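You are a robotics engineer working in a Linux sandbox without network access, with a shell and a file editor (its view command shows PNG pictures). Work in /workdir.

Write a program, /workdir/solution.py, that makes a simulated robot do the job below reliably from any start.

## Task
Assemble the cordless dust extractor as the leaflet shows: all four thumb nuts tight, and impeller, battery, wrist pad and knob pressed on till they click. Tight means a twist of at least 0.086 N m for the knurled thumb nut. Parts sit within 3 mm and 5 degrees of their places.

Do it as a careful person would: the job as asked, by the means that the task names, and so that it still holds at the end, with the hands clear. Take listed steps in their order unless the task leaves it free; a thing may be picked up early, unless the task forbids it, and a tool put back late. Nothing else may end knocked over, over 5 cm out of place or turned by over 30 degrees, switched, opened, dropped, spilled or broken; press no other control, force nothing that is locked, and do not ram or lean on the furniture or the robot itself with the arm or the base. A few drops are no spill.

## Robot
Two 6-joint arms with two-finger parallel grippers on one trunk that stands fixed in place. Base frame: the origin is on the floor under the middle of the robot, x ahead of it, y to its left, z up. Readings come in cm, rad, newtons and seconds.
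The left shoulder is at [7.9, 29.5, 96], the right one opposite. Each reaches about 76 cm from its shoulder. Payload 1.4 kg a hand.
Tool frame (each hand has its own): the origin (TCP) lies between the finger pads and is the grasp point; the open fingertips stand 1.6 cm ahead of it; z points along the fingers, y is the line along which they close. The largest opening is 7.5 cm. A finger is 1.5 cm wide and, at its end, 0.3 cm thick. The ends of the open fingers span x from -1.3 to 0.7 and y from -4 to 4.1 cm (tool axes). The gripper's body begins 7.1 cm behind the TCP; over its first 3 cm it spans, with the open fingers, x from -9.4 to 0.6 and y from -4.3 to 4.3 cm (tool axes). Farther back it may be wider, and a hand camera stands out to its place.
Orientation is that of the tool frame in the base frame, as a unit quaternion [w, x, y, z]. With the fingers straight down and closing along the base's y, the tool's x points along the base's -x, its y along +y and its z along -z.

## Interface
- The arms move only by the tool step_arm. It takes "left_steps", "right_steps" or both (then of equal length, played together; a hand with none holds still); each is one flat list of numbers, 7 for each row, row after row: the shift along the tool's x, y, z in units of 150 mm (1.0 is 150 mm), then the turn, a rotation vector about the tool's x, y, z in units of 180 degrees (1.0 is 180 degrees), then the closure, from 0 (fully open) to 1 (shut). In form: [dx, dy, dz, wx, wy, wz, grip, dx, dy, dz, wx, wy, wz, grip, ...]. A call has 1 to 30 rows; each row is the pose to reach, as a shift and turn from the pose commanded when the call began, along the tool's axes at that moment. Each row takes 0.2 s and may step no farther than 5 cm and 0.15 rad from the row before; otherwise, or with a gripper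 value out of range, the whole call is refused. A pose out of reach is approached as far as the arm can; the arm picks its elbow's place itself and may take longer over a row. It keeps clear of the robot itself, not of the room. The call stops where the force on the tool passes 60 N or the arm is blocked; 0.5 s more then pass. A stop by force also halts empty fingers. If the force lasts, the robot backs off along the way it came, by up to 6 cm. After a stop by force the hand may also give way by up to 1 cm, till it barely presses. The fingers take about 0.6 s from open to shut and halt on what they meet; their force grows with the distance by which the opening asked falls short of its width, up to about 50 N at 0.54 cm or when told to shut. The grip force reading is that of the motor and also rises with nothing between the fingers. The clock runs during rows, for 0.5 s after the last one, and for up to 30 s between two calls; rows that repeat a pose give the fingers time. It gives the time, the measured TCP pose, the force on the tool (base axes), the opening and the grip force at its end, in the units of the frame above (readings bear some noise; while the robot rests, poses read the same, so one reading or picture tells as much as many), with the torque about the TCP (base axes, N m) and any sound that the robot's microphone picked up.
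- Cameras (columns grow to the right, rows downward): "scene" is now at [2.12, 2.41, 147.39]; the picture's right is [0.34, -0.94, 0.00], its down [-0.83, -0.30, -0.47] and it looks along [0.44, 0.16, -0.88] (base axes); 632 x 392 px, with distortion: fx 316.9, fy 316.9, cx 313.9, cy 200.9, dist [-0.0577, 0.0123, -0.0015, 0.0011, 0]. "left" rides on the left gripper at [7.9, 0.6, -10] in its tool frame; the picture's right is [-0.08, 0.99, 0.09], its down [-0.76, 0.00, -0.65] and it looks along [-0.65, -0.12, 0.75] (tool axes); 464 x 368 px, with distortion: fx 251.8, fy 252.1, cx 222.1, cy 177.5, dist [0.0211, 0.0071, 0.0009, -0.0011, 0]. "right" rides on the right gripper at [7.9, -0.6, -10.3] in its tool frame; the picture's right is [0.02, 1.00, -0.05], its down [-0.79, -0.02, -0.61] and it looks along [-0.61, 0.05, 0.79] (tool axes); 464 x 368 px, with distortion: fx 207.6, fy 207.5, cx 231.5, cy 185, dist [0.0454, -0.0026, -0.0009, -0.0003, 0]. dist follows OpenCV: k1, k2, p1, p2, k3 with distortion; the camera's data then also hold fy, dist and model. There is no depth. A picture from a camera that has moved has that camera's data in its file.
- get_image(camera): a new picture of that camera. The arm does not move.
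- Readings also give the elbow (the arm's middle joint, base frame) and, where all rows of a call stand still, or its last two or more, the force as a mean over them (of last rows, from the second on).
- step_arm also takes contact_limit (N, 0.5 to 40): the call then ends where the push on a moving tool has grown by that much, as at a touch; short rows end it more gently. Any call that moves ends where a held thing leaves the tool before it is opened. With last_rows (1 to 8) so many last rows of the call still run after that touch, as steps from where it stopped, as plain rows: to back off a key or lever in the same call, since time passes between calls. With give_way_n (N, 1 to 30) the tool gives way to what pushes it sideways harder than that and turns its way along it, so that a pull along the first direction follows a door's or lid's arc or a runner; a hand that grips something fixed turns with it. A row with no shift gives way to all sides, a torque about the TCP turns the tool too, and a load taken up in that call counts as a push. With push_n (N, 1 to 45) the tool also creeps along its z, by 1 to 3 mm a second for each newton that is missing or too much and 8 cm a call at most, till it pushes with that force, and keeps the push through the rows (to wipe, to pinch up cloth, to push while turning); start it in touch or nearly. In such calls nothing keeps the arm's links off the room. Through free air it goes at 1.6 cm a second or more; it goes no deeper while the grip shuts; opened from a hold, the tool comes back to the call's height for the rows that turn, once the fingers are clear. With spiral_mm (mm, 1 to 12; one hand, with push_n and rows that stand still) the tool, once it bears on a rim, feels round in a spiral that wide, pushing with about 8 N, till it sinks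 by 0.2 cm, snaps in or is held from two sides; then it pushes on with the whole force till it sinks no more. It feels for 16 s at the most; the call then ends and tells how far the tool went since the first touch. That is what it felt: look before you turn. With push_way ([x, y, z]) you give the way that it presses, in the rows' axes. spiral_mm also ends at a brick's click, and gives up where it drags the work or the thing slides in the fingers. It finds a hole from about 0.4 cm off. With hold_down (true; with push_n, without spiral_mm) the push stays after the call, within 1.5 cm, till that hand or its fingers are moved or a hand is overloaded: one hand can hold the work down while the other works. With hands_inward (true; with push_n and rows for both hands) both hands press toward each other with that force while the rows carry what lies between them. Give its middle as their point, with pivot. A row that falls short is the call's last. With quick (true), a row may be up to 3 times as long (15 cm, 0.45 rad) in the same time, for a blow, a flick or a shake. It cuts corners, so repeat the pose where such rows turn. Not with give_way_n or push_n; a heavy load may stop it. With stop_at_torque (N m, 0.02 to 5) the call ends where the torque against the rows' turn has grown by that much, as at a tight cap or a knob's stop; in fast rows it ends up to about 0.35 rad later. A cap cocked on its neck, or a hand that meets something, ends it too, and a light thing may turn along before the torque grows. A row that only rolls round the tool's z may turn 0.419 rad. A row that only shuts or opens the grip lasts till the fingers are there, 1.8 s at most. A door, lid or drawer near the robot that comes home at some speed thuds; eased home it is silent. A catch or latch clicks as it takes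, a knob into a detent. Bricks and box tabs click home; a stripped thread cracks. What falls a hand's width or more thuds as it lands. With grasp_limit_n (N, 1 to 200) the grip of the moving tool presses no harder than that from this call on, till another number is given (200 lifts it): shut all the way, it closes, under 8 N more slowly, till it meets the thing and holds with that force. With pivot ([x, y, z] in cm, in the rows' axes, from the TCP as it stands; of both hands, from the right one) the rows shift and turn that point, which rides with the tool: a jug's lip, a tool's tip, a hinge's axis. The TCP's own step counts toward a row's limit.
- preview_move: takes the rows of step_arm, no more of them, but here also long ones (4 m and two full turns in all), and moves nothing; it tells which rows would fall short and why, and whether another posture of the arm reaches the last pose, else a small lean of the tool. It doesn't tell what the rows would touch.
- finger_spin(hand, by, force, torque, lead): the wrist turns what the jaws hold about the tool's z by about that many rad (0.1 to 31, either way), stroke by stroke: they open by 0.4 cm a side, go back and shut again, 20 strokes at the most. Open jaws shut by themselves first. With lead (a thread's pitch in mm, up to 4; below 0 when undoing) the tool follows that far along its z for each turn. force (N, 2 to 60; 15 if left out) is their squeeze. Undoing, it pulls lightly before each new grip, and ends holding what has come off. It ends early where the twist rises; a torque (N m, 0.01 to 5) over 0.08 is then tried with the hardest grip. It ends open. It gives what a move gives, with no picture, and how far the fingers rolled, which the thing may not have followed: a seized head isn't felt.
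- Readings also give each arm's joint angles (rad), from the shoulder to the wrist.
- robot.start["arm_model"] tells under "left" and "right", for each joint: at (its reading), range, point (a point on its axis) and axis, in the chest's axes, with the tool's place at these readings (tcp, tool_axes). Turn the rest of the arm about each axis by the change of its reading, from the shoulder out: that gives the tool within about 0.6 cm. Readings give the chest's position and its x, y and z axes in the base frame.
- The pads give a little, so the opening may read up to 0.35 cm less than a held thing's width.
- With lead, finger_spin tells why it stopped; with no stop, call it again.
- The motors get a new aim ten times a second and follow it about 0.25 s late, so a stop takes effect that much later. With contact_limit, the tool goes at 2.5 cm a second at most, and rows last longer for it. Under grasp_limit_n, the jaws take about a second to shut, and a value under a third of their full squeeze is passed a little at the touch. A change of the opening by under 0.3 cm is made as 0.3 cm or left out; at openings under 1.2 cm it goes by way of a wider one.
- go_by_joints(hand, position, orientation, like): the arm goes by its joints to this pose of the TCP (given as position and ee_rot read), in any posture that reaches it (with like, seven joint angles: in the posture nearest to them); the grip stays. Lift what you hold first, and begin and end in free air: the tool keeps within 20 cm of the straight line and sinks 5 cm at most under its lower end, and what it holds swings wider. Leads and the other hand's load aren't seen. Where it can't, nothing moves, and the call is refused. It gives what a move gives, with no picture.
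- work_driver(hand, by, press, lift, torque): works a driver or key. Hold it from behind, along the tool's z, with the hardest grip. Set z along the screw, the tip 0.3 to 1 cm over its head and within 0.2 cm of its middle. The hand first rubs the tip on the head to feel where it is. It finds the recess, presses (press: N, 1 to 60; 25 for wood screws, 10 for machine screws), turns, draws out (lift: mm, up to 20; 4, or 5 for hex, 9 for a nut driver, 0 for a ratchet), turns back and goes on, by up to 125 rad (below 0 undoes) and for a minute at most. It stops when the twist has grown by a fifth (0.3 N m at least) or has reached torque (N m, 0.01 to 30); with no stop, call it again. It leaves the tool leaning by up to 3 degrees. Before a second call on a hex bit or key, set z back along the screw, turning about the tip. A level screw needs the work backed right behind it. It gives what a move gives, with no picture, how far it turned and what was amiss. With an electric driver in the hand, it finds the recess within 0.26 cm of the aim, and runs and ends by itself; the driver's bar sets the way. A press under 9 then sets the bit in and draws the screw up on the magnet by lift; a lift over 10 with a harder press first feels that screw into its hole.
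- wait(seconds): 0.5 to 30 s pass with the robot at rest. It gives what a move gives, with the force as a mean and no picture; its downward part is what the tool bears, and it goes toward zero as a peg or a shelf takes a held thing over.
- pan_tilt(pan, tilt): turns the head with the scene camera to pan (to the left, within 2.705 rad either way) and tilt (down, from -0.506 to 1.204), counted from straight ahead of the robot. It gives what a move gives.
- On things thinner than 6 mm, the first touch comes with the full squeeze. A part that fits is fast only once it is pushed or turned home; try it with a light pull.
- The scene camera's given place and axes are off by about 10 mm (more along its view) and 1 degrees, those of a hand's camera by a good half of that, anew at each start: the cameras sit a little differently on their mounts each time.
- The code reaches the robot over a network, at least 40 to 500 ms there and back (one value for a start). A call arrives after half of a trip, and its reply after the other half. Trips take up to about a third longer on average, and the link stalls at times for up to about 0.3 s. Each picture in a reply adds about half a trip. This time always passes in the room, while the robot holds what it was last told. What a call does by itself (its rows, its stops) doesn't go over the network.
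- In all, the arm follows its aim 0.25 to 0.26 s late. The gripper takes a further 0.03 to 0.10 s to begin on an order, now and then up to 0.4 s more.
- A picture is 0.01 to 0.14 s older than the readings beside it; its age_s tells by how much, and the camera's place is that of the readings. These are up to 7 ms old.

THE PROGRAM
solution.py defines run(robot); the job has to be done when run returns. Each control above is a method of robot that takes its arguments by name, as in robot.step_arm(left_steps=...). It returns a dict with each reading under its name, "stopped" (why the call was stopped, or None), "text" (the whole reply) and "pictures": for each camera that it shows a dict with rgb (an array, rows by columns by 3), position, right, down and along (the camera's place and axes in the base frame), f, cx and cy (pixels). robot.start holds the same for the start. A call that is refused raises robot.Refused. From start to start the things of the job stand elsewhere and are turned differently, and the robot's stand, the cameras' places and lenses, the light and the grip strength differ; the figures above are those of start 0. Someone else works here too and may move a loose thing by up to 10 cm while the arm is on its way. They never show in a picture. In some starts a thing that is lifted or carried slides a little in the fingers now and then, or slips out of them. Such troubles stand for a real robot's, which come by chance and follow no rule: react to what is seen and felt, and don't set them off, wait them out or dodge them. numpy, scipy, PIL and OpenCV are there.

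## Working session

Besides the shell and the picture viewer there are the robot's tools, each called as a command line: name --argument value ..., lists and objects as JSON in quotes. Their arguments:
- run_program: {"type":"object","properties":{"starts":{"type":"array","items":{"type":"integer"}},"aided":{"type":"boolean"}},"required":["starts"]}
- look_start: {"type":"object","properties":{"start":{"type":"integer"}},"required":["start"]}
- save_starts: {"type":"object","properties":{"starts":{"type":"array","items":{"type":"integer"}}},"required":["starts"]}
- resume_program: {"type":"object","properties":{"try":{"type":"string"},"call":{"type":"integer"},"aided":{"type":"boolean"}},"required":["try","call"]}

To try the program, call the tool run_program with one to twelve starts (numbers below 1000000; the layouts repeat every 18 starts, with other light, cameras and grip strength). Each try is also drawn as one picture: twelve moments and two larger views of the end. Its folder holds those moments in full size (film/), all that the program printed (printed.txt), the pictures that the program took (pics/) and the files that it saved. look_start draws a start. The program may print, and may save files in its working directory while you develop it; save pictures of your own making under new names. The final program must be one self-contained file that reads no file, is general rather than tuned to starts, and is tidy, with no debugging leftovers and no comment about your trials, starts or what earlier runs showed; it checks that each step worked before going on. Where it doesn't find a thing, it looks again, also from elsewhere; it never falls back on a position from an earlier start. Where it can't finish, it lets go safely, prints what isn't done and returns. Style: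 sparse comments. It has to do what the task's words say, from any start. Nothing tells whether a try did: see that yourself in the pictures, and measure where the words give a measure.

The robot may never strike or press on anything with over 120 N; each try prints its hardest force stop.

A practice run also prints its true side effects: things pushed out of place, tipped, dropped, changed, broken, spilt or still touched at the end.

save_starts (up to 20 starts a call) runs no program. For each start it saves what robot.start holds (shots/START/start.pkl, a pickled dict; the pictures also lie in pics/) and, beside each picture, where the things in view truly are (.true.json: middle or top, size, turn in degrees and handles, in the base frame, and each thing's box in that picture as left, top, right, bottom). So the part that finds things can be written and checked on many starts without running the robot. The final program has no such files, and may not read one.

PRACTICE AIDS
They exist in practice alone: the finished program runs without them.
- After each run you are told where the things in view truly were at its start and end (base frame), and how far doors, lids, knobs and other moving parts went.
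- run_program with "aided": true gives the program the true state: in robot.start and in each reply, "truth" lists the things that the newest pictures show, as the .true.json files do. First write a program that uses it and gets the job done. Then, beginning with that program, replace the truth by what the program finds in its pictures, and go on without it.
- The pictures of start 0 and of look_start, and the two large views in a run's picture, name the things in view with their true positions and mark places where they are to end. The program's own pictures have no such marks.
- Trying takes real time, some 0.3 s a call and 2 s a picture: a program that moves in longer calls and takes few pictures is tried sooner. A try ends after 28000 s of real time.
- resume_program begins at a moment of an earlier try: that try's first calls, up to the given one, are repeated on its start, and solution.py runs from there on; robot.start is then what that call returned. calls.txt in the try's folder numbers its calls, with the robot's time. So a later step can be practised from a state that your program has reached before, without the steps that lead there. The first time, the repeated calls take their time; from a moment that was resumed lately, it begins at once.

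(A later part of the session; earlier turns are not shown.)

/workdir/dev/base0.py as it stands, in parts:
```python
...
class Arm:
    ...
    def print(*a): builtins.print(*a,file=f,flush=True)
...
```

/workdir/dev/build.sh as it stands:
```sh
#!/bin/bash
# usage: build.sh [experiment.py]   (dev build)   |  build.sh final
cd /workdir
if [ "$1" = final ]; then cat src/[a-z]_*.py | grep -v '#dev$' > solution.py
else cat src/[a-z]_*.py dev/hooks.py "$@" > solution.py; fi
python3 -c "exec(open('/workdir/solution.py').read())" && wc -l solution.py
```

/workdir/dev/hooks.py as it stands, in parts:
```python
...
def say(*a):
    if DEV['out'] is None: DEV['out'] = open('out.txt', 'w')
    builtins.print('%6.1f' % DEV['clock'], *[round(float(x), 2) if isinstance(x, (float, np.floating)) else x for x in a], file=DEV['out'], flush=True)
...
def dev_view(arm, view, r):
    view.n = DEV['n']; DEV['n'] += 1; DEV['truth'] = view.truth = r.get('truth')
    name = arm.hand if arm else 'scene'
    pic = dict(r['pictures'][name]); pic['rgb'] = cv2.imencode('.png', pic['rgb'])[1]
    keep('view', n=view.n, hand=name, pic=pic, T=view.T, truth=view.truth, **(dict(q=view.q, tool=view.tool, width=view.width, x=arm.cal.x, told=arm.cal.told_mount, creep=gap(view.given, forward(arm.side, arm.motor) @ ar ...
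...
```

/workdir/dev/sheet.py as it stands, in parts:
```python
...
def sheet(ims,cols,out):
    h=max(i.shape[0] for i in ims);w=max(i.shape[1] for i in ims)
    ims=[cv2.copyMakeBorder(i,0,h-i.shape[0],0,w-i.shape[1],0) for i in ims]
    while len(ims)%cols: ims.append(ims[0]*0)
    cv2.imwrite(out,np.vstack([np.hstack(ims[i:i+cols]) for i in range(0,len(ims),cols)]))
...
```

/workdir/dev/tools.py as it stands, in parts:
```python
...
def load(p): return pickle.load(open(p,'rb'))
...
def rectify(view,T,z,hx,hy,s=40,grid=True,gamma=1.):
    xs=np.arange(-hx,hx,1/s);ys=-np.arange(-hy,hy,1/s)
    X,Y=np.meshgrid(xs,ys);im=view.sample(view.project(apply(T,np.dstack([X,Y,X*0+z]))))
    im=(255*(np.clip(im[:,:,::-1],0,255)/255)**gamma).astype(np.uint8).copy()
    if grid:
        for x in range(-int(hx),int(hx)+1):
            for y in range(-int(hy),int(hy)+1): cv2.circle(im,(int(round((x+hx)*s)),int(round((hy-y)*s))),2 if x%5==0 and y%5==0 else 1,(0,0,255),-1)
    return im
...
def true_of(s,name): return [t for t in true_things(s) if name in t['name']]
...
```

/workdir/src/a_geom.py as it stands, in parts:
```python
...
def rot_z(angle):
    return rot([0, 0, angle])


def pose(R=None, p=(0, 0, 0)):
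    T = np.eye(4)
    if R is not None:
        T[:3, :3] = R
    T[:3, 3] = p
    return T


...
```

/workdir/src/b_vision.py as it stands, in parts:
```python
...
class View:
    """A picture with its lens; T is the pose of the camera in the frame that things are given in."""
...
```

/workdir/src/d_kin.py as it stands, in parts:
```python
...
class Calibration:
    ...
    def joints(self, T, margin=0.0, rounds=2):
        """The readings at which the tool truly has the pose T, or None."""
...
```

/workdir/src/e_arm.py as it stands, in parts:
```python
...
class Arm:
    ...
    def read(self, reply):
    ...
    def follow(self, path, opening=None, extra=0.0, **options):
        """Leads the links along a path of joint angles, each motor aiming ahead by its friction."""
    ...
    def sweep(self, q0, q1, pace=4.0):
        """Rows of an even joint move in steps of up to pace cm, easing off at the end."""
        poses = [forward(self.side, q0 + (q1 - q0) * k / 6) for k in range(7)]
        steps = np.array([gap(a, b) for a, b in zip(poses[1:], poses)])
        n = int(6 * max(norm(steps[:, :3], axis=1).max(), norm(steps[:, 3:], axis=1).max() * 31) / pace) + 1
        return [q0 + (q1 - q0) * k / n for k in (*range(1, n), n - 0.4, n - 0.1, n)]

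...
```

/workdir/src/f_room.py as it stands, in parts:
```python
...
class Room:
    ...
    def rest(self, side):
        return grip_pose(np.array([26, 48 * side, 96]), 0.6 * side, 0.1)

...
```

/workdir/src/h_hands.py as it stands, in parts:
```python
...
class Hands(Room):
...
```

```bash
cd /workdir; for s in 9 11 6; do echo == $s; grep -v 'trim\|chassis \|  held\|line_up\| cal \|  loose' runs/015_start$s/out.txt | cut -c1-200 | tail -n +9 | grep -v '^  File\|^    \|Traceback'; done
```

```text
== 9
  54.4 plan 0.07 3.93
  54.4 PICK battery left (22.50 37.40 74.20 | 0.0 0.0 y59.0) pitch 10.0
  54.4 travel left (22.60 37.57 79.25 | -5.1 -8.5 y59.0) short 0.0 ends 7.1 1.67
  65.2   dipped [-1.2 -0.1 -0.2 mm | 0.5 0.3 0.6]
  67.4   gripped 3.66 30.2 [-0.1 -0.1 -0.1 mm | -0.0 0.0 0.0]
  68.9 travel left (33.74 3.13 81.23 | 1.3 9.6 y-101.6) short 0.0 ends 1.65 2.5
  95.0 DIP [-1.3 0.1 12.0 mm | 0.3 0.1 -0.3] ('(-2.07 -6.26 2.20 | 0.0 0.0 y-1.0)', 1) [-1.6, 1.6, 1.8] w 3.66
  97.3 IN [-1.2 -0.2 10.7 mm | 0.3 -0.0 0.1] ('(-2.07 -6.26 2.10 | 0.0 0.0 y0.0)', 1) [-0.7, 1.8, 8.0] w 3.66
 103.5 WIGGLE [-1.2 -0.1 10.3 mm | 0.4 -0.0 0.3] ('(-2.07 -6.26 2.10 | 0.0 0.0 y0.0)', 1) [-0.5, 0.5, 7.3] w 3.66
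 105.2 PRESS8 [-1.1 -0.2 7.1 mm | 0.3 -0.1 0.2] ('(-2.07 -6.26 1.80 | 0.0 0.0 y0.0)', 1) [-0.3, 0.6, 13.7] w 3.66
 106.9 PRESS16 [-1.0 -0.1 6.4 mm | 0.3 -0.4 0.2] ('(-2.07 -6.26 1.70 | 0.0 0.0 y0.0)', 1) [0.1, -1.2, 21.6] w 3.66
 108.7   !! left None {'heard': 'snap'}
 108.7 PRESS24 [-0.5 0.0 1.2 mm | 0.1 0.1 -0.0] ('(-1.97 -6.25 1.40 | 0.0 0.0 y0.0)', 0) [-0.9, -0.3, 28.2] w 3.66
 110.5 PRESS32 [-0.7 -0.2 -0.6 mm | -1.1 1.2 -0.4] ('(-1.97 -6.25 1.40 | 0.0 0.0 y0.0)', 0) [0.0, 0.7, 33.6] w 3.66
 115.2 END ('(-1.97 -6.25 1.40 | 0.0 0.0 y0.0)', 0)
 115.2 CHECKPOINT battery call 70
 115.2 plan 0.06 2.43
 115.2 PICK wrist pad right (30.40 -26.30 75.10 | 0.0 0.0 y-7.0) pitch 5.0
 115.2 travel left (25.91 47.94 97.65 | 4.7 3.2 y34.4) short 0.0 ends 1.34 12.54
 121.4 travel right (30.30 -26.29 81.75 | 5.0 -0.6 y-7.0) short 0.0 ends 12.68 1.65
 130.3   dipped [0.2 0.2 0.1 mm | 0.3 0.0 0.1]
 132.4   gripped 5.02 29.8 [-0.0 -0.0 -0.0 mm | -0.0 0.0 -0.0]
 134.2 travel right (33.33 3.24 81.83 | 0.2 4.9 y88.2) short 0.0 ends 4.21 1.4
 176.2 DIP [0.0 -1.0 12.3 mm | -0.1 -0.1 -0.4] ('(-1.97 -6.25 2.50 | 0.0 0.0 y179.0)', 0) [-1.6, -1.1, 1.6] w 5.02
 178.4 IN [0.4 -1.0 12.3 mm | 0.1 -0.1 -0.1] ('(-1.96 -6.35 2.50 | 0.0 0.0 y179.0)', 0) [0.9, 1.3, 10.0] w 5.02
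 180.6 DOWN [0.4 -1.0 12.2 mm | 0.1 -0.2 -0.1] ('(-1.97 -6.25 2.50 | 0.0 0.0 y-180.0)', 0) [-0.4, 2.0, 12.2] w 5.02
 182.3 PRESS8 [-2.0 -0.5 10.2 mm | 0.1 -0.2 -0.1] ('(-1.97 -6.25 2.50 | 0.0 0.0 y-180.0)', 0) [-0.7, 0.6, 18.9] w 5.02
 184.1 PRESS16 [-2.8 -0.6 8.4 mm | 1.6 -0.2 0.3] ('(-1.96 -6.35 2.30 | 0.0 0.0 y-180.0)', 2) [-3.5, -1.3, 24.4] w 5.05
 185.8 PRESS24 [-2.8 -0.3 8.1 mm | 1.4 -1.0 1.4] ('(-1.96 -6.35 2.30 | 0.0 0.0 y-180.0)', 2) [-2.9, 0.5, 29.5] w 5.05
 187.7 PRESS32 [-5.6 -0.3 2.5 mm | 4.5 -0.8 2.1] ('(-2.05 -6.56 1.80 | 0.0 0.0 y-180.0)', 8) [-1.4, 1.7, 35.7] w 5.18
 192.6 END ('(-2.07 -6.26 1.50 | 0.0 0.0 y179.0)', 0)
 192.6 CHECKPOINT pad call 128
 192.6 plan 1.78 2.32
 192.6 PICK knob left (33.30 -11.40 75.10 | 0.0 0.0 y-69.0) pitch 10.0
 192.6 travel right (25.91 -47.94 97.65 | 4.7 -3.2 y-34.4) short 0.0 ends 0.45 12.31
 200.0 travel left (33.18 -11.24 79.78 | 5.8 -8.0 y-54.0) short 0.0 ends 12.77 1.93
 215.3   dipped [-0.0 -0.2 -1.1 mm | -0.1 0.3 -0.2]
 217.4   gripped 2.08 29.1 [0.0 -0.0 0.0 mm | -0.0 -0.0 -0.0]
 219.0 travel left (32.65 -4.00 80.39 | -1.4 -9.8 y-99.7) short 0.0 ends 2.17 1.11
 237.7 DIP [1.0 -0.1 6.0 mm | -0.1 0.0 -0.3] ('(4.55 -6.30 2.40 | 0.0 0.0 y-15.0)', 0) [-4.1, 3.5, 3.4] w 2.08
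 239.7 IN [1.1 -0.2 -0.9 mm | 0.0 -0.1 -0.1] ('(4.55 -6.30 1.70 | 0.0 0.0 y-15.0)', 0) [0.5, -1.6, 6.4] w 2.08
 241.4 PRESS8 [1.9 0.0 -1.6 mm | -0.1 -0.1 -0.2] ('(4.54 -6.20 1.70 | 0.0 0.0 y-14.0)', 0) [-0.9, -0.6, 13.1] w 2.08
 243.1   !! left None {'heard': 'snap'}
 243.1 PRESS16 [2.8 -0.1 -3.2 mm | -0.2 -0.1 -0.0] ('(4.55 -6.30 1.60 | 0.0 0.0 y-14.0)', 0) [-1.2, -0.9, 21.0] w 2.08
 244.9 PRESS24 [4.3 -0.0 -4.3 mm | -0.4 0.3 -0.4] ('(4.55 -6.30 1.60 | 0.0 0.0 y-14.0)', 0) [-1.7, -0.8, 27.6] w 2.11
 246.8 PRESS32 [6.4 -0.6 -6.4 mm | -0.7 0.6 -0.7] ('(4.55 -6.30 1.60 | 0.0 0.0 y-14.0)', 0) [-2.4, -1.1, 33.2] w 2.11
 251.7 END ('(4.55 -6.30 1.60 | 0.0 0.0 y-14.0)', 0)
 251.7 CHECKPOINT knob call 171
 251.7 plan 0.34 2.2
 251.7 PICK hood left (48.20 33.30 75.10 | 0.0 0.0 y-165.0) pitch 10.0
 251.7 travel left (46.54 38.71 86.68 | 9.6 2.6 y15.0) short 0.0 ends 1.03 2.01
 269.1   dipped [-0.3 -0.6 -0.2 mm | -0.0 0.4 -0.3]
 271.3   gripped 0.23 51.1 [0.0 0.0 0.0 mm | 0.0 0.0 0.0]
 272.9 travel left (42.20 7.14 90.77 | 9.7 -0.5 y-2.8) short 0.0 ends 2.78 1.96
 306.6 DIP [-0.1 0.1 1.9 mm | -0.3 -0.0 0.1] ('(0.02 2.61 1.50 | 0.0 0.0 y-90.0)', 0) [-1.0, 0.4, 0.4] w 0.23
 308.4 IN [-0.6 -0.6 0.6 mm | -0.2 0.2 -0.0] ('(0.02 2.61 1.40 | 0.0 0.0 y-90.0)', 0) [7.2, -3.4, 0.9] w 0.23
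 312.1 END ('(0.02 2.61 1.40 | 0.0 0.0 y-90.0)', 0)
 312.1 CHECKPOINT hood call 214
 312.1 plan 0.09 2.81
 312.1 PICK filter right (43.30 -15.20 75.10 | 0.0 0.0 y-143.0) pitch 5.0
 312.1 travel left (25.91 47.94 97.65 | 4.7 3.2 y34.4) short 0.0 ends 4.94 13.12
 316.6 travel right (43.24 -15.12 80.45 | 3.0 -4.0 y-53.0) short 0.0 ends 12.39 2.8
 325.0   dipped [0.4 -0.4 1.2 mm | -0.0 -0.2 0.2]
 327.1   gripped 0.69 42.4 [0.0 0.0 0.0 mm | 0.0 0.0 0.0]
 328.7 travel right (42.34 0.69 89.11 | 5.1 -0.2 y-1.7) short 0.71 ends 1.88 1.4

== 11
  50.4 plan 0.06 2.32
  50.4 PICK battery left (33.00 35.40 75.80 | 0.0 0.0 y-24.0) pitch 15.0
  50.4 travel left (32.73 35.52 80.90 | 13.5 -6.0 y-24.0) short 0.0 ends 6.59 1.65
  58.1   dipped [0.1 0.6 -0.5 mm | 0.2 0.3 0.5]
  60.1   gripped 3.65 30.1 [-0.0 -0.0 -0.0 mm | -0.0 0.0 -0.0]
  61.6 travel left (33.65 0.67 81.95 | 1.7 -14.4 y-84.1) short 0.0 ends 2.69 2.5
  70.4 DIP [-1.4 -0.3 10.9 mm | 0.3 -0.1 -0.2] ('(-2.09 -6.27 2.30 | 0.0 0.0 y0.0)', 1) [-2.1, 2.1, 1.8] w 3.65
  72.5 IN [-1.1 -0.2 9.3 mm | 0.3 -0.3 -0.3] ('(-2.08 -6.17 2.20 | 0.0 0.0 y0.0)', 1) [0.0, -0.5, 9.6] w 3.65
  74.2 DOWN [-1.0 0.1 8.9 mm | 0.0 0.1 0.3] ('(-1.98 -6.18 2.20 | 0.0 0.0 y0.0)', 0) [-4.5, 6.6, 8.0] w 3.65
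  75.6 PRESS8 [-1.1 -0.0 6.2 mm | -0.1 0.3 0.5] ('(-1.98 -6.18 1.90 | 0.0 0.0 y0.0)', 0) [-2.1, 3.8, 13.5] w 3.65
  77.2 PRESS16 [-1.2 -0.1 5.6 mm | -0.1 0.5 0.5] ('(-1.98 -6.18 1.80 | 0.0 0.0 y0.0)', 0) [-1.4, 3.2, 21.0] w 3.65
  78.7   !! left None {'heard': 'snap'}
  78.7 PRESS24 [-0.9 -0.1 1.0 mm | -0.2 0.3 0.4] ('(-1.98 -6.18 1.40 | 0.0 0.0 y0.0)', 0) [0.0, 2.5, 26.7] w 3.65
  80.2 the battery has shifted in the fingers
  80.2 PRESS32 [-4.1 -2.7 -9.8 mm | -0.7 1.3 0.2] ('(-1.98 -6.18 1.40 | 0.0 0.0 y0.0)', 0) [0.3, 1.5, 29.1] w 3.67
  84.5 END ('(-1.98 -6.18 1.40 | 0.0 0.0 y0.0)', 0)
  84.5 CHECKPOINT battery call 58
  84.5 plan 0.11 2.59
  84.5 PICK wrist pad right (35.30 -31.70 75.80 | 0.0 0.0 y102.0) pitch 10.0
  84.5 travel left (25.91 47.94 97.65 | 4.7 3.2 y34.4) short 0.0 ends 0.87 12.54
  90.0 travel right (35.26 -31.50 82.48 | 2.1 -9.7 y-78.0) short 0.0 ends 12.77 1.65
 109.6   dipped [-0.2 0.3 -0.9 mm | 0.0 0.1 0.3]
 111.7   gripped 5.03 30.0 [-0.2 0.0 -0.1 mm | 0.0 0.0 -0.0]
 113.3 travel right (33.49 0.03 82.74 | -1.7 10.1 y101.3) short 0.0 ends 4.01 1.4
 125.9 DIP [0.2 -0.7 12.1 mm | 0.2 -0.1 0.4] ('(-2.09 -6.27 2.50 | 0.0 0.0 y0.0)', 0) [-0.9, -1.2, 1.8] w 5.03
 127.8   !! right None {'heard': 'snap'}
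 127.8 IN [0.3 -0.1 1.2 mm | -0.0 -0.1 -0.3] ('(-1.98 -6.18 1.40 | 0.0 0.0 y-1.0)', 0) [-0.4, 0.6, 2.1] w 5.03
 129.3 DOWN [0.3 -0.1 1.2 mm | 0.0 -0.2 -0.2] ('(-1.98 -6.18 1.40 | 0.0 0.0 y0.0)', 0) [0.5, 1.6, 7.5] w 5.03
 130.8 PRESS8 [0.3 -0.3 1.2 mm | 0.1 -0.2 0.0] ('(-1.98 -6.18 1.40 | 0.0 0.0 y0.0)', 0) [2.1, 1.2, 16.5] w 5.03
 132.2 PRESS16 [0.3 -0.3 1.2 mm | -0.0 -0.3 -0.0] ('(-1.98 -6.18 1.40 | 0.0 0.0 y0.0)', 0) [0.7, 0.3, 23.2] w 5.03
 133.7 PRESS24 [0.7 -0.1 2.0 mm | -0.2 -0.6 -0.0] ('(-1.98 -6.18 1.40 | 0.0 0.0 y0.0)', 0) [0.0, -1.4, 27.5] w 5.03
 135.3 the wrist pad has shifted in the fingers
 135.3 PRESS32 [-0.0 -1.1 -7.7 mm | -0.4 -0.2 0.0] ('(-2.08 -6.17 1.40 | 0.0 0.0 y0.0)', 0) [-0.5, -1.1, 31.7] w 5.05
 136.8   !! right None {'heard': 'pop'}
 138.1   !! right None {'heard': 'snap'}
 139.6 END ('(-1.98 -6.18 1.40 | 0.0 0.0 y0.0)', 0)
 139.6 CHECKPOINT pad call 101
IndexError: list index out of range

 139.6 CHECKPOINT knob call 101
 139.6 plan 0.34 2.23
 139.6 PICK hood left (47.90 35.60 75.80 | 0.0 0.0 y-5.0) pitch 10.0
 139.6 travel right (25.91 -47.94 97.65 | 4.7 -3.2 y-34.4) short 0.0 ends 0.2 12.31
 145.8 travel left (47.21 29.99 87.38 | 9.9 -0.9 y-5.0) short 0.0 ends 12.67 2.58
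 153.3   dipped [0.7 -0.4 0.3 mm | 0.4 0.0 0.3]
 155.4   gripped 0.25 50.4 [0.2 -0.0 -0.1 mm | -0.0 -0.1 0.0]
 156.8 travel left (36.73 -1.35 91.45 | 0.7 -10.2 y-88.7) short 0.0 ends 2.31 1.95
 182.9 DIP [-0.3 -0.6 1.4 mm | -0.3 0.3 0.1] ('(-0.03 2.63 1.40 | 0.0 0.0 y0.0)', 1) [-1.9, 1.0, 1.1] w 0.25
 184.5 IN [-4.6 -5.9 -1.4 mm | 0.4 -0.0 -0.1] ('(0.06 2.62 1.40 | 0.0 0.0 y0.0)', 0) [4.5, -3.9, 0.9] w 0.25
 187.9 END ('(0.06 2.62 1.40 | 0.0 0.0 y0.0)', 0)
 187.9 CHECKPOINT hood call 136
 187.9 plan 0.04 None
TypeError: cannot unpack non-iterable NoneType object

 187.9 CHECKPOINT filter call 136
 187.9 plan 0.63 2.24
 187.9 PICK grille right (47.30 -30.90 75.80 | 0.0 0.0 y-85.0) pitch 15.0
 187.9 travel left (25.91 47.94 97.65 | 4.7 3.2 y34.4) short 0.0 ends 4.11 13.14
 193.5 travel right (47.02 -31.00 81.10 | 13.9 5.1 y20.0) short 0.0 ends 12.38 2.33
<run_path>.Trouble: the grille is not where it was

 196.6 CHECKPOINT grille call 139
== 6
  46.8 [[  0.     0.     0.     0.     0.     0.  ]
 [  6.53  27.1   13.2   17.34  13.73  18.39]
 [ -5.98 -27.19 -20.53 -16.41 -12.37 -17.27]]
  46.8 plan 0.08 2.55
  46.8 PICK battery left (37.50 42.30 75.70 | 0.0 0.0 y-176.0) pitch 15.0
  46.8 travel left (37.20 42.28 80.80 | 14.8 1.0 y4.0) short 0.0 ends 5.06 1.65
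  61.4   dipped [-0.5 -0.1 -0.4 mm | 0.4 0.1 -0.1]
  63.5   gripped 3.66 26.1 [-0.0 -0.0 -0.0 mm | -0.0 0.0 -0.0]
  65.0 travel left (52.92 7.05 81.81 | -2.1 -14.3 y-96.9) short 0.0 ends 2.4 2.5
  77.7 DIP [1.3 0.3 10.2 mm | -0.3 -0.1 -0.1] ('(-2.06 -6.15 2.30 | 0.0 0.0 y0.0)', 1) [-9.5, 3.4, 1.7] w 3.66
  79.8 IN [1.0 0.3 9.0 mm | 0.0 0.3 0.4] ('(-2.06 -6.15 2.20 | 0.0 0.0 y0.0)', 1) [0.3, -1.3, 6.4] w 3.66
  81.7 DOWN [0.8 0.1 6.9 mm | -0.2 0.4 0.2] ('(-2.06 -6.15 1.90 | 0.0 0.0 y0.0)', 1) [0.3, -0.2, 6.9] w 3.66
  83.4 PRESS8 [0.8 -0.1 4.7 mm | -0.4 0.2 -0.0] ('(-2.06 -6.15 1.70 | 0.0 0.0 y0.0)', 1) [4.5, -1.7, 15.9] w 3.66
  85.0   !! left None {'heard': 'snap'}
  85.0 PRESS16 [0.3 0.1 0.4 mm | -0.4 -0.2 -0.1] ('(-2.06 -6.15 1.40 | 0.0 0.0 y0.0)', 0) [0.3, 1.0, 19.9] w 3.66
  86.8 PRESS24 [-0.1 0.2 -0.2 mm | 0.2 -0.2 -0.3] ('(-2.06 -6.15 1.40 | 0.0 0.0 y0.0)', 0) [2.0, -1.5, 26.8] w 3.67
  88.8   !! left stopped in row 3 (left hand): the force on the tool passed its limit at 60 N (the readings are from after the stop); the commanded pose is now the measured one {'stops so far': '1, th
  88.8 PRESS32 [-1.3 0.4 -0.3 mm | 0.0 0.6 -0.3] ('(-2.06 -6.15 1.40 | 0.0 0.0 y0.0)', 0) [2.5, -2.0, 5.8] w 3.67
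  91.0   !! left None {'stops so far': '1, the hardest at 60 N'}
  92.7   !! left None {'stops so far': '1, the hardest at 60 N'}
  94.9   !! left None {'stops so far': '1, the hardest at 60 N'}
  94.9 END ('(-2.06 -6.15 2.00 | 0.0 0.0 y0.0)', 5)
  94.9 CHECKPOINT battery call 60
  94.9 plan 0.08 3.59
  94.9 PICK wrist pad right (43.30 -22.10 75.70 | 0.0 0.0 y97.0) pitch 30.0
  94.9 travel left (25.91 47.94 97.65 | 4.7 3.2 y34.4) short 0.0 ends 29.45 12.54
 101.3   !! left None {'stops so far': '1, the hardest at 60 N'}
 101.3 travel right (43.37 -22.67 82.39 | -3.5 28.4 y97.0) short 0.0 ends 12.82 1.64
 106.3   !! right None {'stops so far': '1, the hardest at 60 N'}
<run_path>.Trouble: the wrist pad is not where it was

 106.3 CHECKPOINT pad call 63
IndexError: list index out of range

 106.3 CHECKPOINT knob call 63
 106.3 plan 0.35 2.17
 106.3 PICK hood left (54.10 50.40 74.80 | 0.0 0.0 y124.0) pitch 10.0
 106.3 travel right (25.91 -47.94 97.65 | 4.7 -3.2 y-34.4) short 0.0 ends 1.23 12.21
 112.3   !! right None {'stops so far': '1, the hardest at 60 N'}
 112.3 travel left (48.70 53.57 86.38 | 8.2 5.6 y34.0) short 0.0 ends 11.36 2.58
 115.5   !! left None {'stops so far': '1, the hardest at 60 N'}
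 119.7   !! left None {'stops so far': '1, the hardest at 60 N'}
 121.3   !! left None {'stops so far': '1, the hardest at 60 N'}
 122.8   !! left None {'stops so far': '1, the hardest at 60 N'}
 124.2   !! left None {'stops so far': '1, the hardest at 60 N'}
 125.8   !! left None {'stops so far': '1, the hardest at 60 N'}
 127.1   !! left None {'stops so far': '1, the hardest at 60 N'}
 128.7   !! left None {'stops so far': '1, the hardest at 60 N'}
<run_path>.Trouble: the hood is not where it was

 128.7 CHECKPOINT hood call 74
 128.7 plan 0.03 3.02
 128.7 PICK filter right (55.20 -5.70 75.70 | 0.0 0.0 y115.0) pitch 30.0
 128.7 travel left (25.91 47.94 97.65 | 4.7 3.2 y34.4) short 0.0 ends 17.13 13.03
 132.1   !! left None {'stops so far': '1, the hardest at 60 N'}
 132.1 travel right (54.68 -5.94 81.09 | 26.0 12.1 y25.0) short 0.0 ends 12.25 2.78
 137.8   !! right None {'stops so far': '1, the hardest at 60 N'}
 139.8   !! right None {'stops so far': '1, the hardest at 60 N'}
 141.2   !! right None {'stops so far': '1, the hardest at 60 N'}
 142.5   !! right None {'stops so far': '1, the hardest at 60 N'}
 144.1   !! right None {'stops so far': '1, the hardest at 60 N'}
 145.4   !! right None {'stops so far': '1, the hardest at 60 N'}
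 146.8   !! right None {'stops so far': '1, the hardest at 60 N'}
 148.8   !! right None {'stops so far': '1, the hardest at 60 N'}
 148.8   dipped [-0.1 0.7 2.3 mm | -0.3 -0.0 0.2]
 151.0   !! right None {'stops so far': '1, the hardest at 60 N'}
 151.0   gripped 0.68 51.9 [-0.2 0.4 -0.0 mm | -0.0 0.0 0.1]
 152.6   !! right None {'stops so far': '1, the hardest at 60 N'}
 152.6 travel right (44.04 10.06 89.91 | 28.2 -4.7 y-8.5) short 0.0 ends 0.23 5.25
 156.7   !! right stopped in row 11 (right hand): the held thing left the tool; the commanded pose is now the measured one {'stops so far': '1, the hardest at 60 N'}
<run_path>.Trouble: the filter has shifted in the fingers
```

View /workdir/runs/015_start9/film.png

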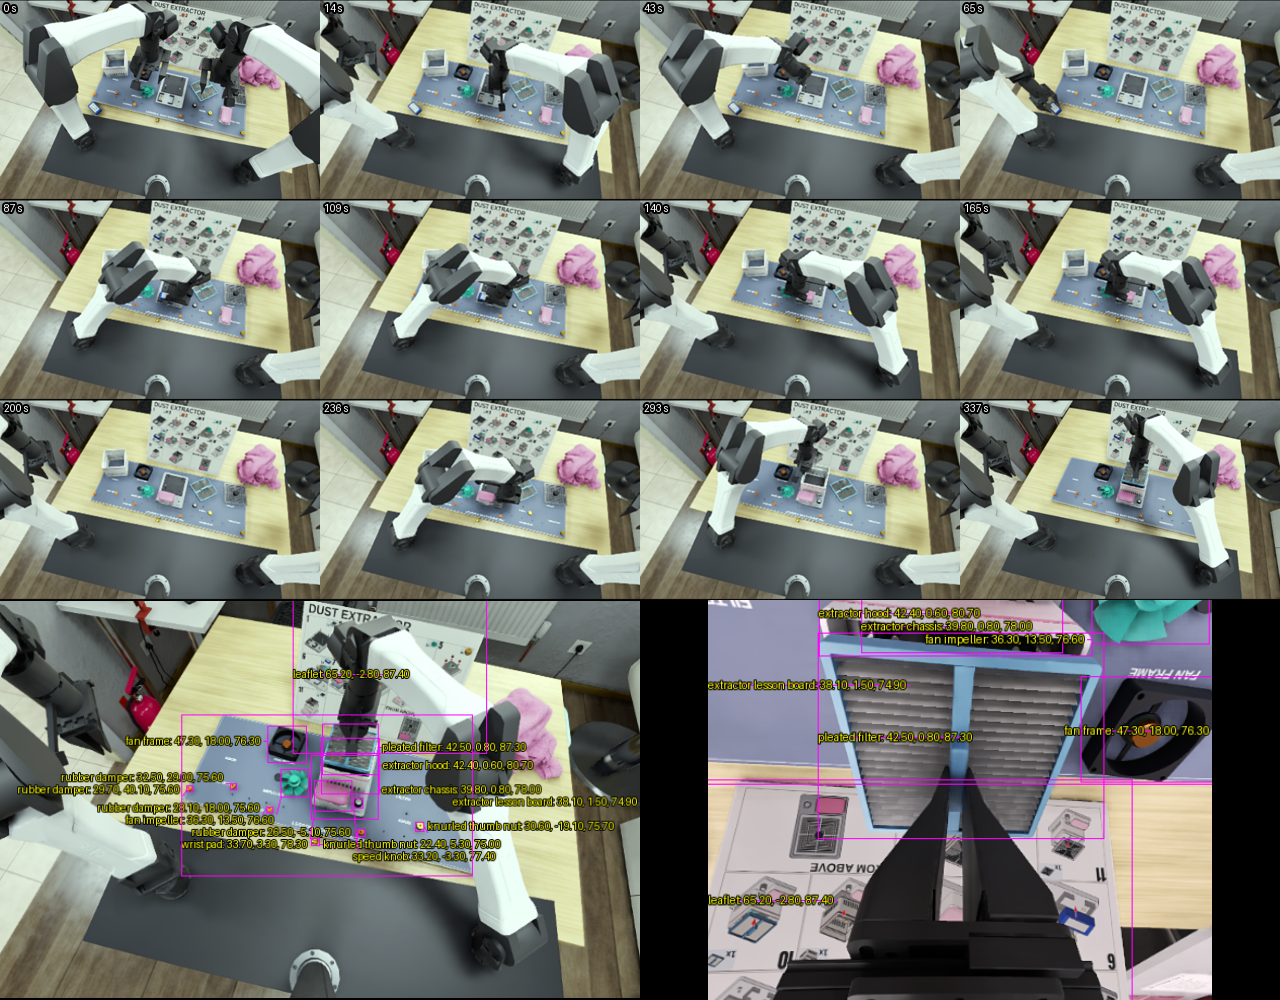

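```bash
cd /workdir; cat dev/sheet.py | head -20; cat > /tmp/a.py <<'EOF'
exec(open('/workdir/dev/tools.py').read())
ims=[]
for s in range(17):
    v=View(load(f'shots/{s}/start.pkl')['pictures']['scene']); b=true_of(s,'board'); c=true_of(s,'chassis')
    print(s,[(t['centre'],t['yaw'],t['size']) for t in b],[(t['centre'],t['yaw']) for t in c], load(f'shots/{s}/start.pkl')['head pan, tilt'])
    ims.append(rectify(v,pose(rot_z(-np.pi/2),(45,0,0)),75.3,62,34,s=3,grid=False))
sheet(ims,4,'v/a.png')
EOF
python3 /tmp/a.py
```

```text
import sys,pickle,cv2,numpy as np
def sheet(ims,cols,out):
    h=max(i.shape[0] for i in ims);w=max(i.shape[1] for i in ims)
    ims=[cv2.copyMakeBorder(i,0,h-i.shape[0],0,w-i.shape[1],0) for i in ims]
    while len(ims)%cols: ims.append(ims[0]*0)
    cv2.imwrite(out,np.vstack([np.hstack(ims[i:i+cols]) for i in range(0,len(ims),cols)]))
COL=[(200,0,0),(0,150,0),(0,0,220),(0,160,200),(200,0,200),(160,160,0),(0,0,0)]
def plot(series,title='',w=400,h=300,lines=True):
    im=np.full((h,w,3),255,np.uint8)
    X=np.concatenate([np.ravel(s[0]) for s in series]);Y=np.concatenate([np.ravel(s[1]) for s in series])
    x0,x1,y0,y1=X.min(),X.max()+1e-9,Y.min(),Y.max()+1e-9
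    f=lambda x,y:(int(45+(x-x0)/(x1-x0)*(w-55)),int(h-20-(y-y0)/(y1-y0)*(h-40)))
    if y0<0<y1: cv2.line(im,f(x0,0),f(x1,0),(200,200,200))
    if x0<0<x1: cv2.line(im,f(0,y0),f(0,y1),(200,200,200))
    for k,s in enumerate(series):
        P=[f(x,y) for x,y in zip(s[0],s[1])]
        if lines: cv2.polylines(im,[np.array(P)],False,COL[k%7],1,cv2.LINE_AA)
        for p in P: cv2.circle(im,p,2,COL[k%7],-1)
    for t,p in ((title,(50,12)),('%.3g'%y1,(0,25)),('%.3g'%y0,(0,h-20)),('%.3g'%x0,(45,h-4)),('%.3g'%x1,(w-45,h-4))): cv2.putText(im,t,p,0,.4,(0,0,0),1,cv2.LINE_AA)
    return im
0 [] [([50.2, 4.1, 78.0], -92.0)] [0.344, 1.084]
1 [] [([51.1, -6.5, 78.6], 79.0)] [0.002, 1.051]
2 [] [([52.1, 1.0, 78.3], -45.0)] [0.209, 1.105]
3 [] [([56.6, -4.5, 78.1], 79.0)] [0.093, 1.049]
4 [] [([34.2, 5.1, 77.3], 89.0)] [-0.089, 1.159]
5 [] [([42.3, -5.0, 78.2], 95.0)] [-0.066, 1.07]
6 [] [([47.1, 9.7, 78.7], 80.0)] [0.288, 1.061]
7 [] [([52.5, -7.3, 77.7], 84.0)] [-0.122, 1.012]
8 [] [([37.8, -15.0, 78.6], 94.0)] [-0.272, 1.084]
9 [] [([39.8, 0.8, 78.0], -94.0)] [0.195, 1.15]
10 [] [([54.9, 3.4, 77.2], -85.0)] [0.154, 1.168]
11 [] [([40.1, -0.9, 78.8], -83.0)] [0.079, 1.082]
12 [] [([39.5, 5.9, 78.4], -91.0)] [0.187, 1.107]
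13 [] [([33.5, 13.0, 77.4], -83.0)] [0.276, 1.018]
14 [] [([47.7, 4.2, 77.5], -85.0)] [0.115, 1.052]
15 [] [([47.2, 4.5, 78.2], -94.0)] [0.014, 1.075]
16 [] [([56.3, -3.1, 78.3], 88.0)] [-0.017, 1.009]
```

View /workdir/v/a.png

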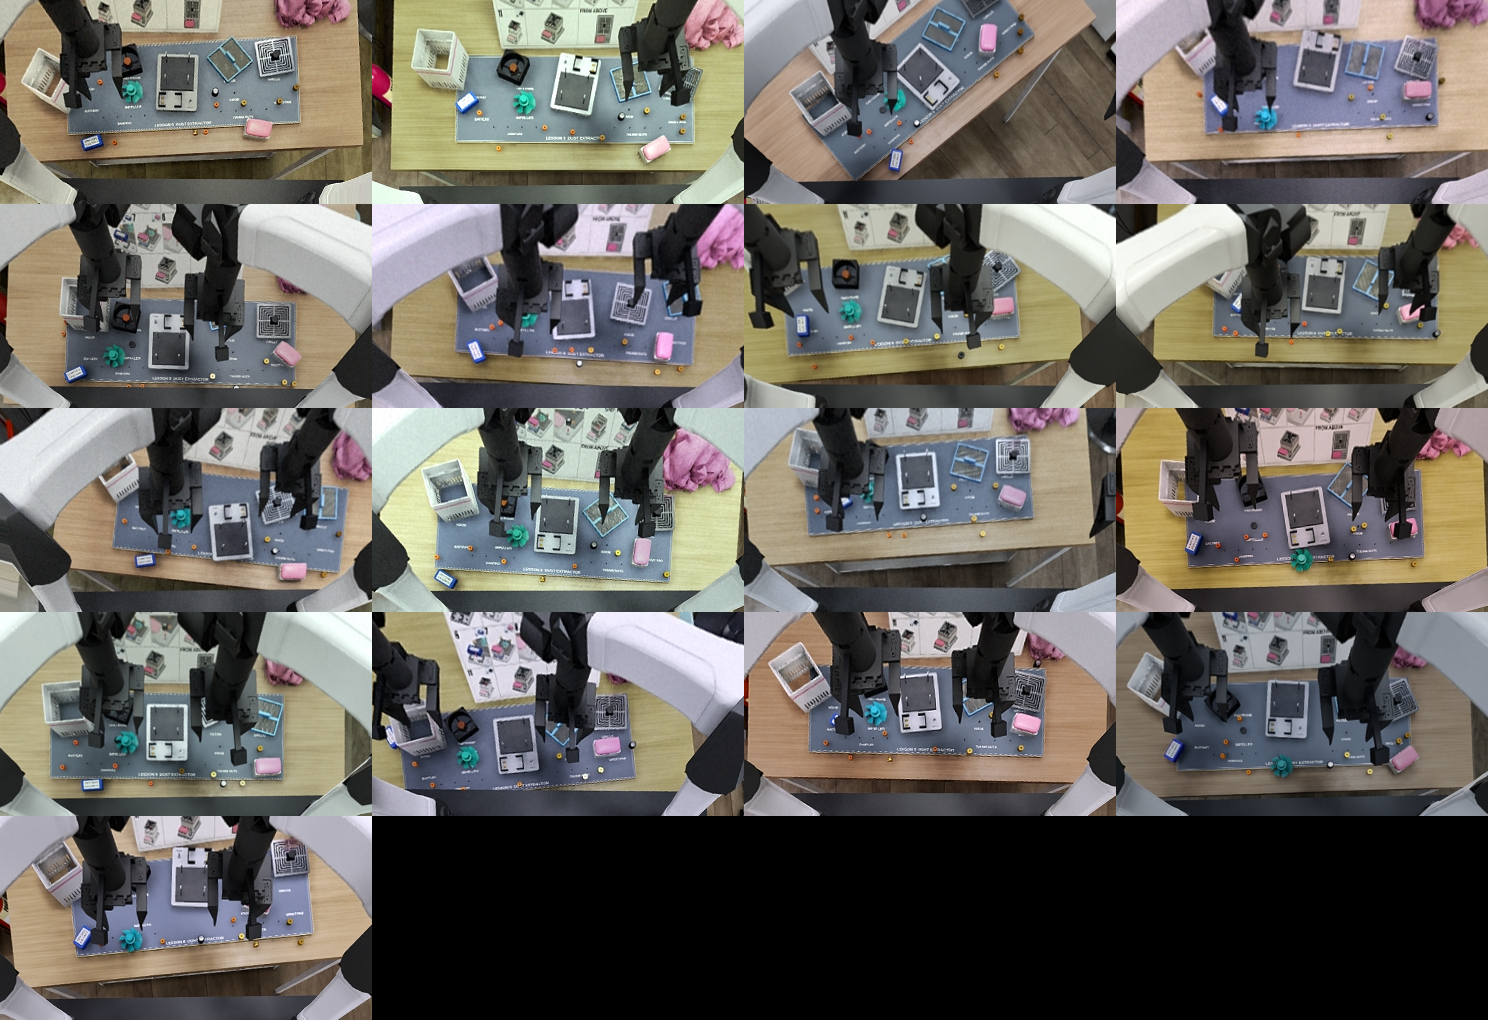

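```bash
cd /workdir; cat > dev/e5.py <<'EOF'
def run(robot):
    H = Hands(robot)
    for a in H.arms: a.follow(a.sweep(a.q, a.cal.joints(H.rest(a.side))))
    r = robot.pan_tilt(pan=0.0, tilt=1.1); say(list(r.get('pictures', {})))
    r = robot.get_image(camera='scene'); dev_view(None, View(r['pictures']['scene']), r)
EOF
dev/build.sh dev/e5.py
```

```text
1125 solution.py
```

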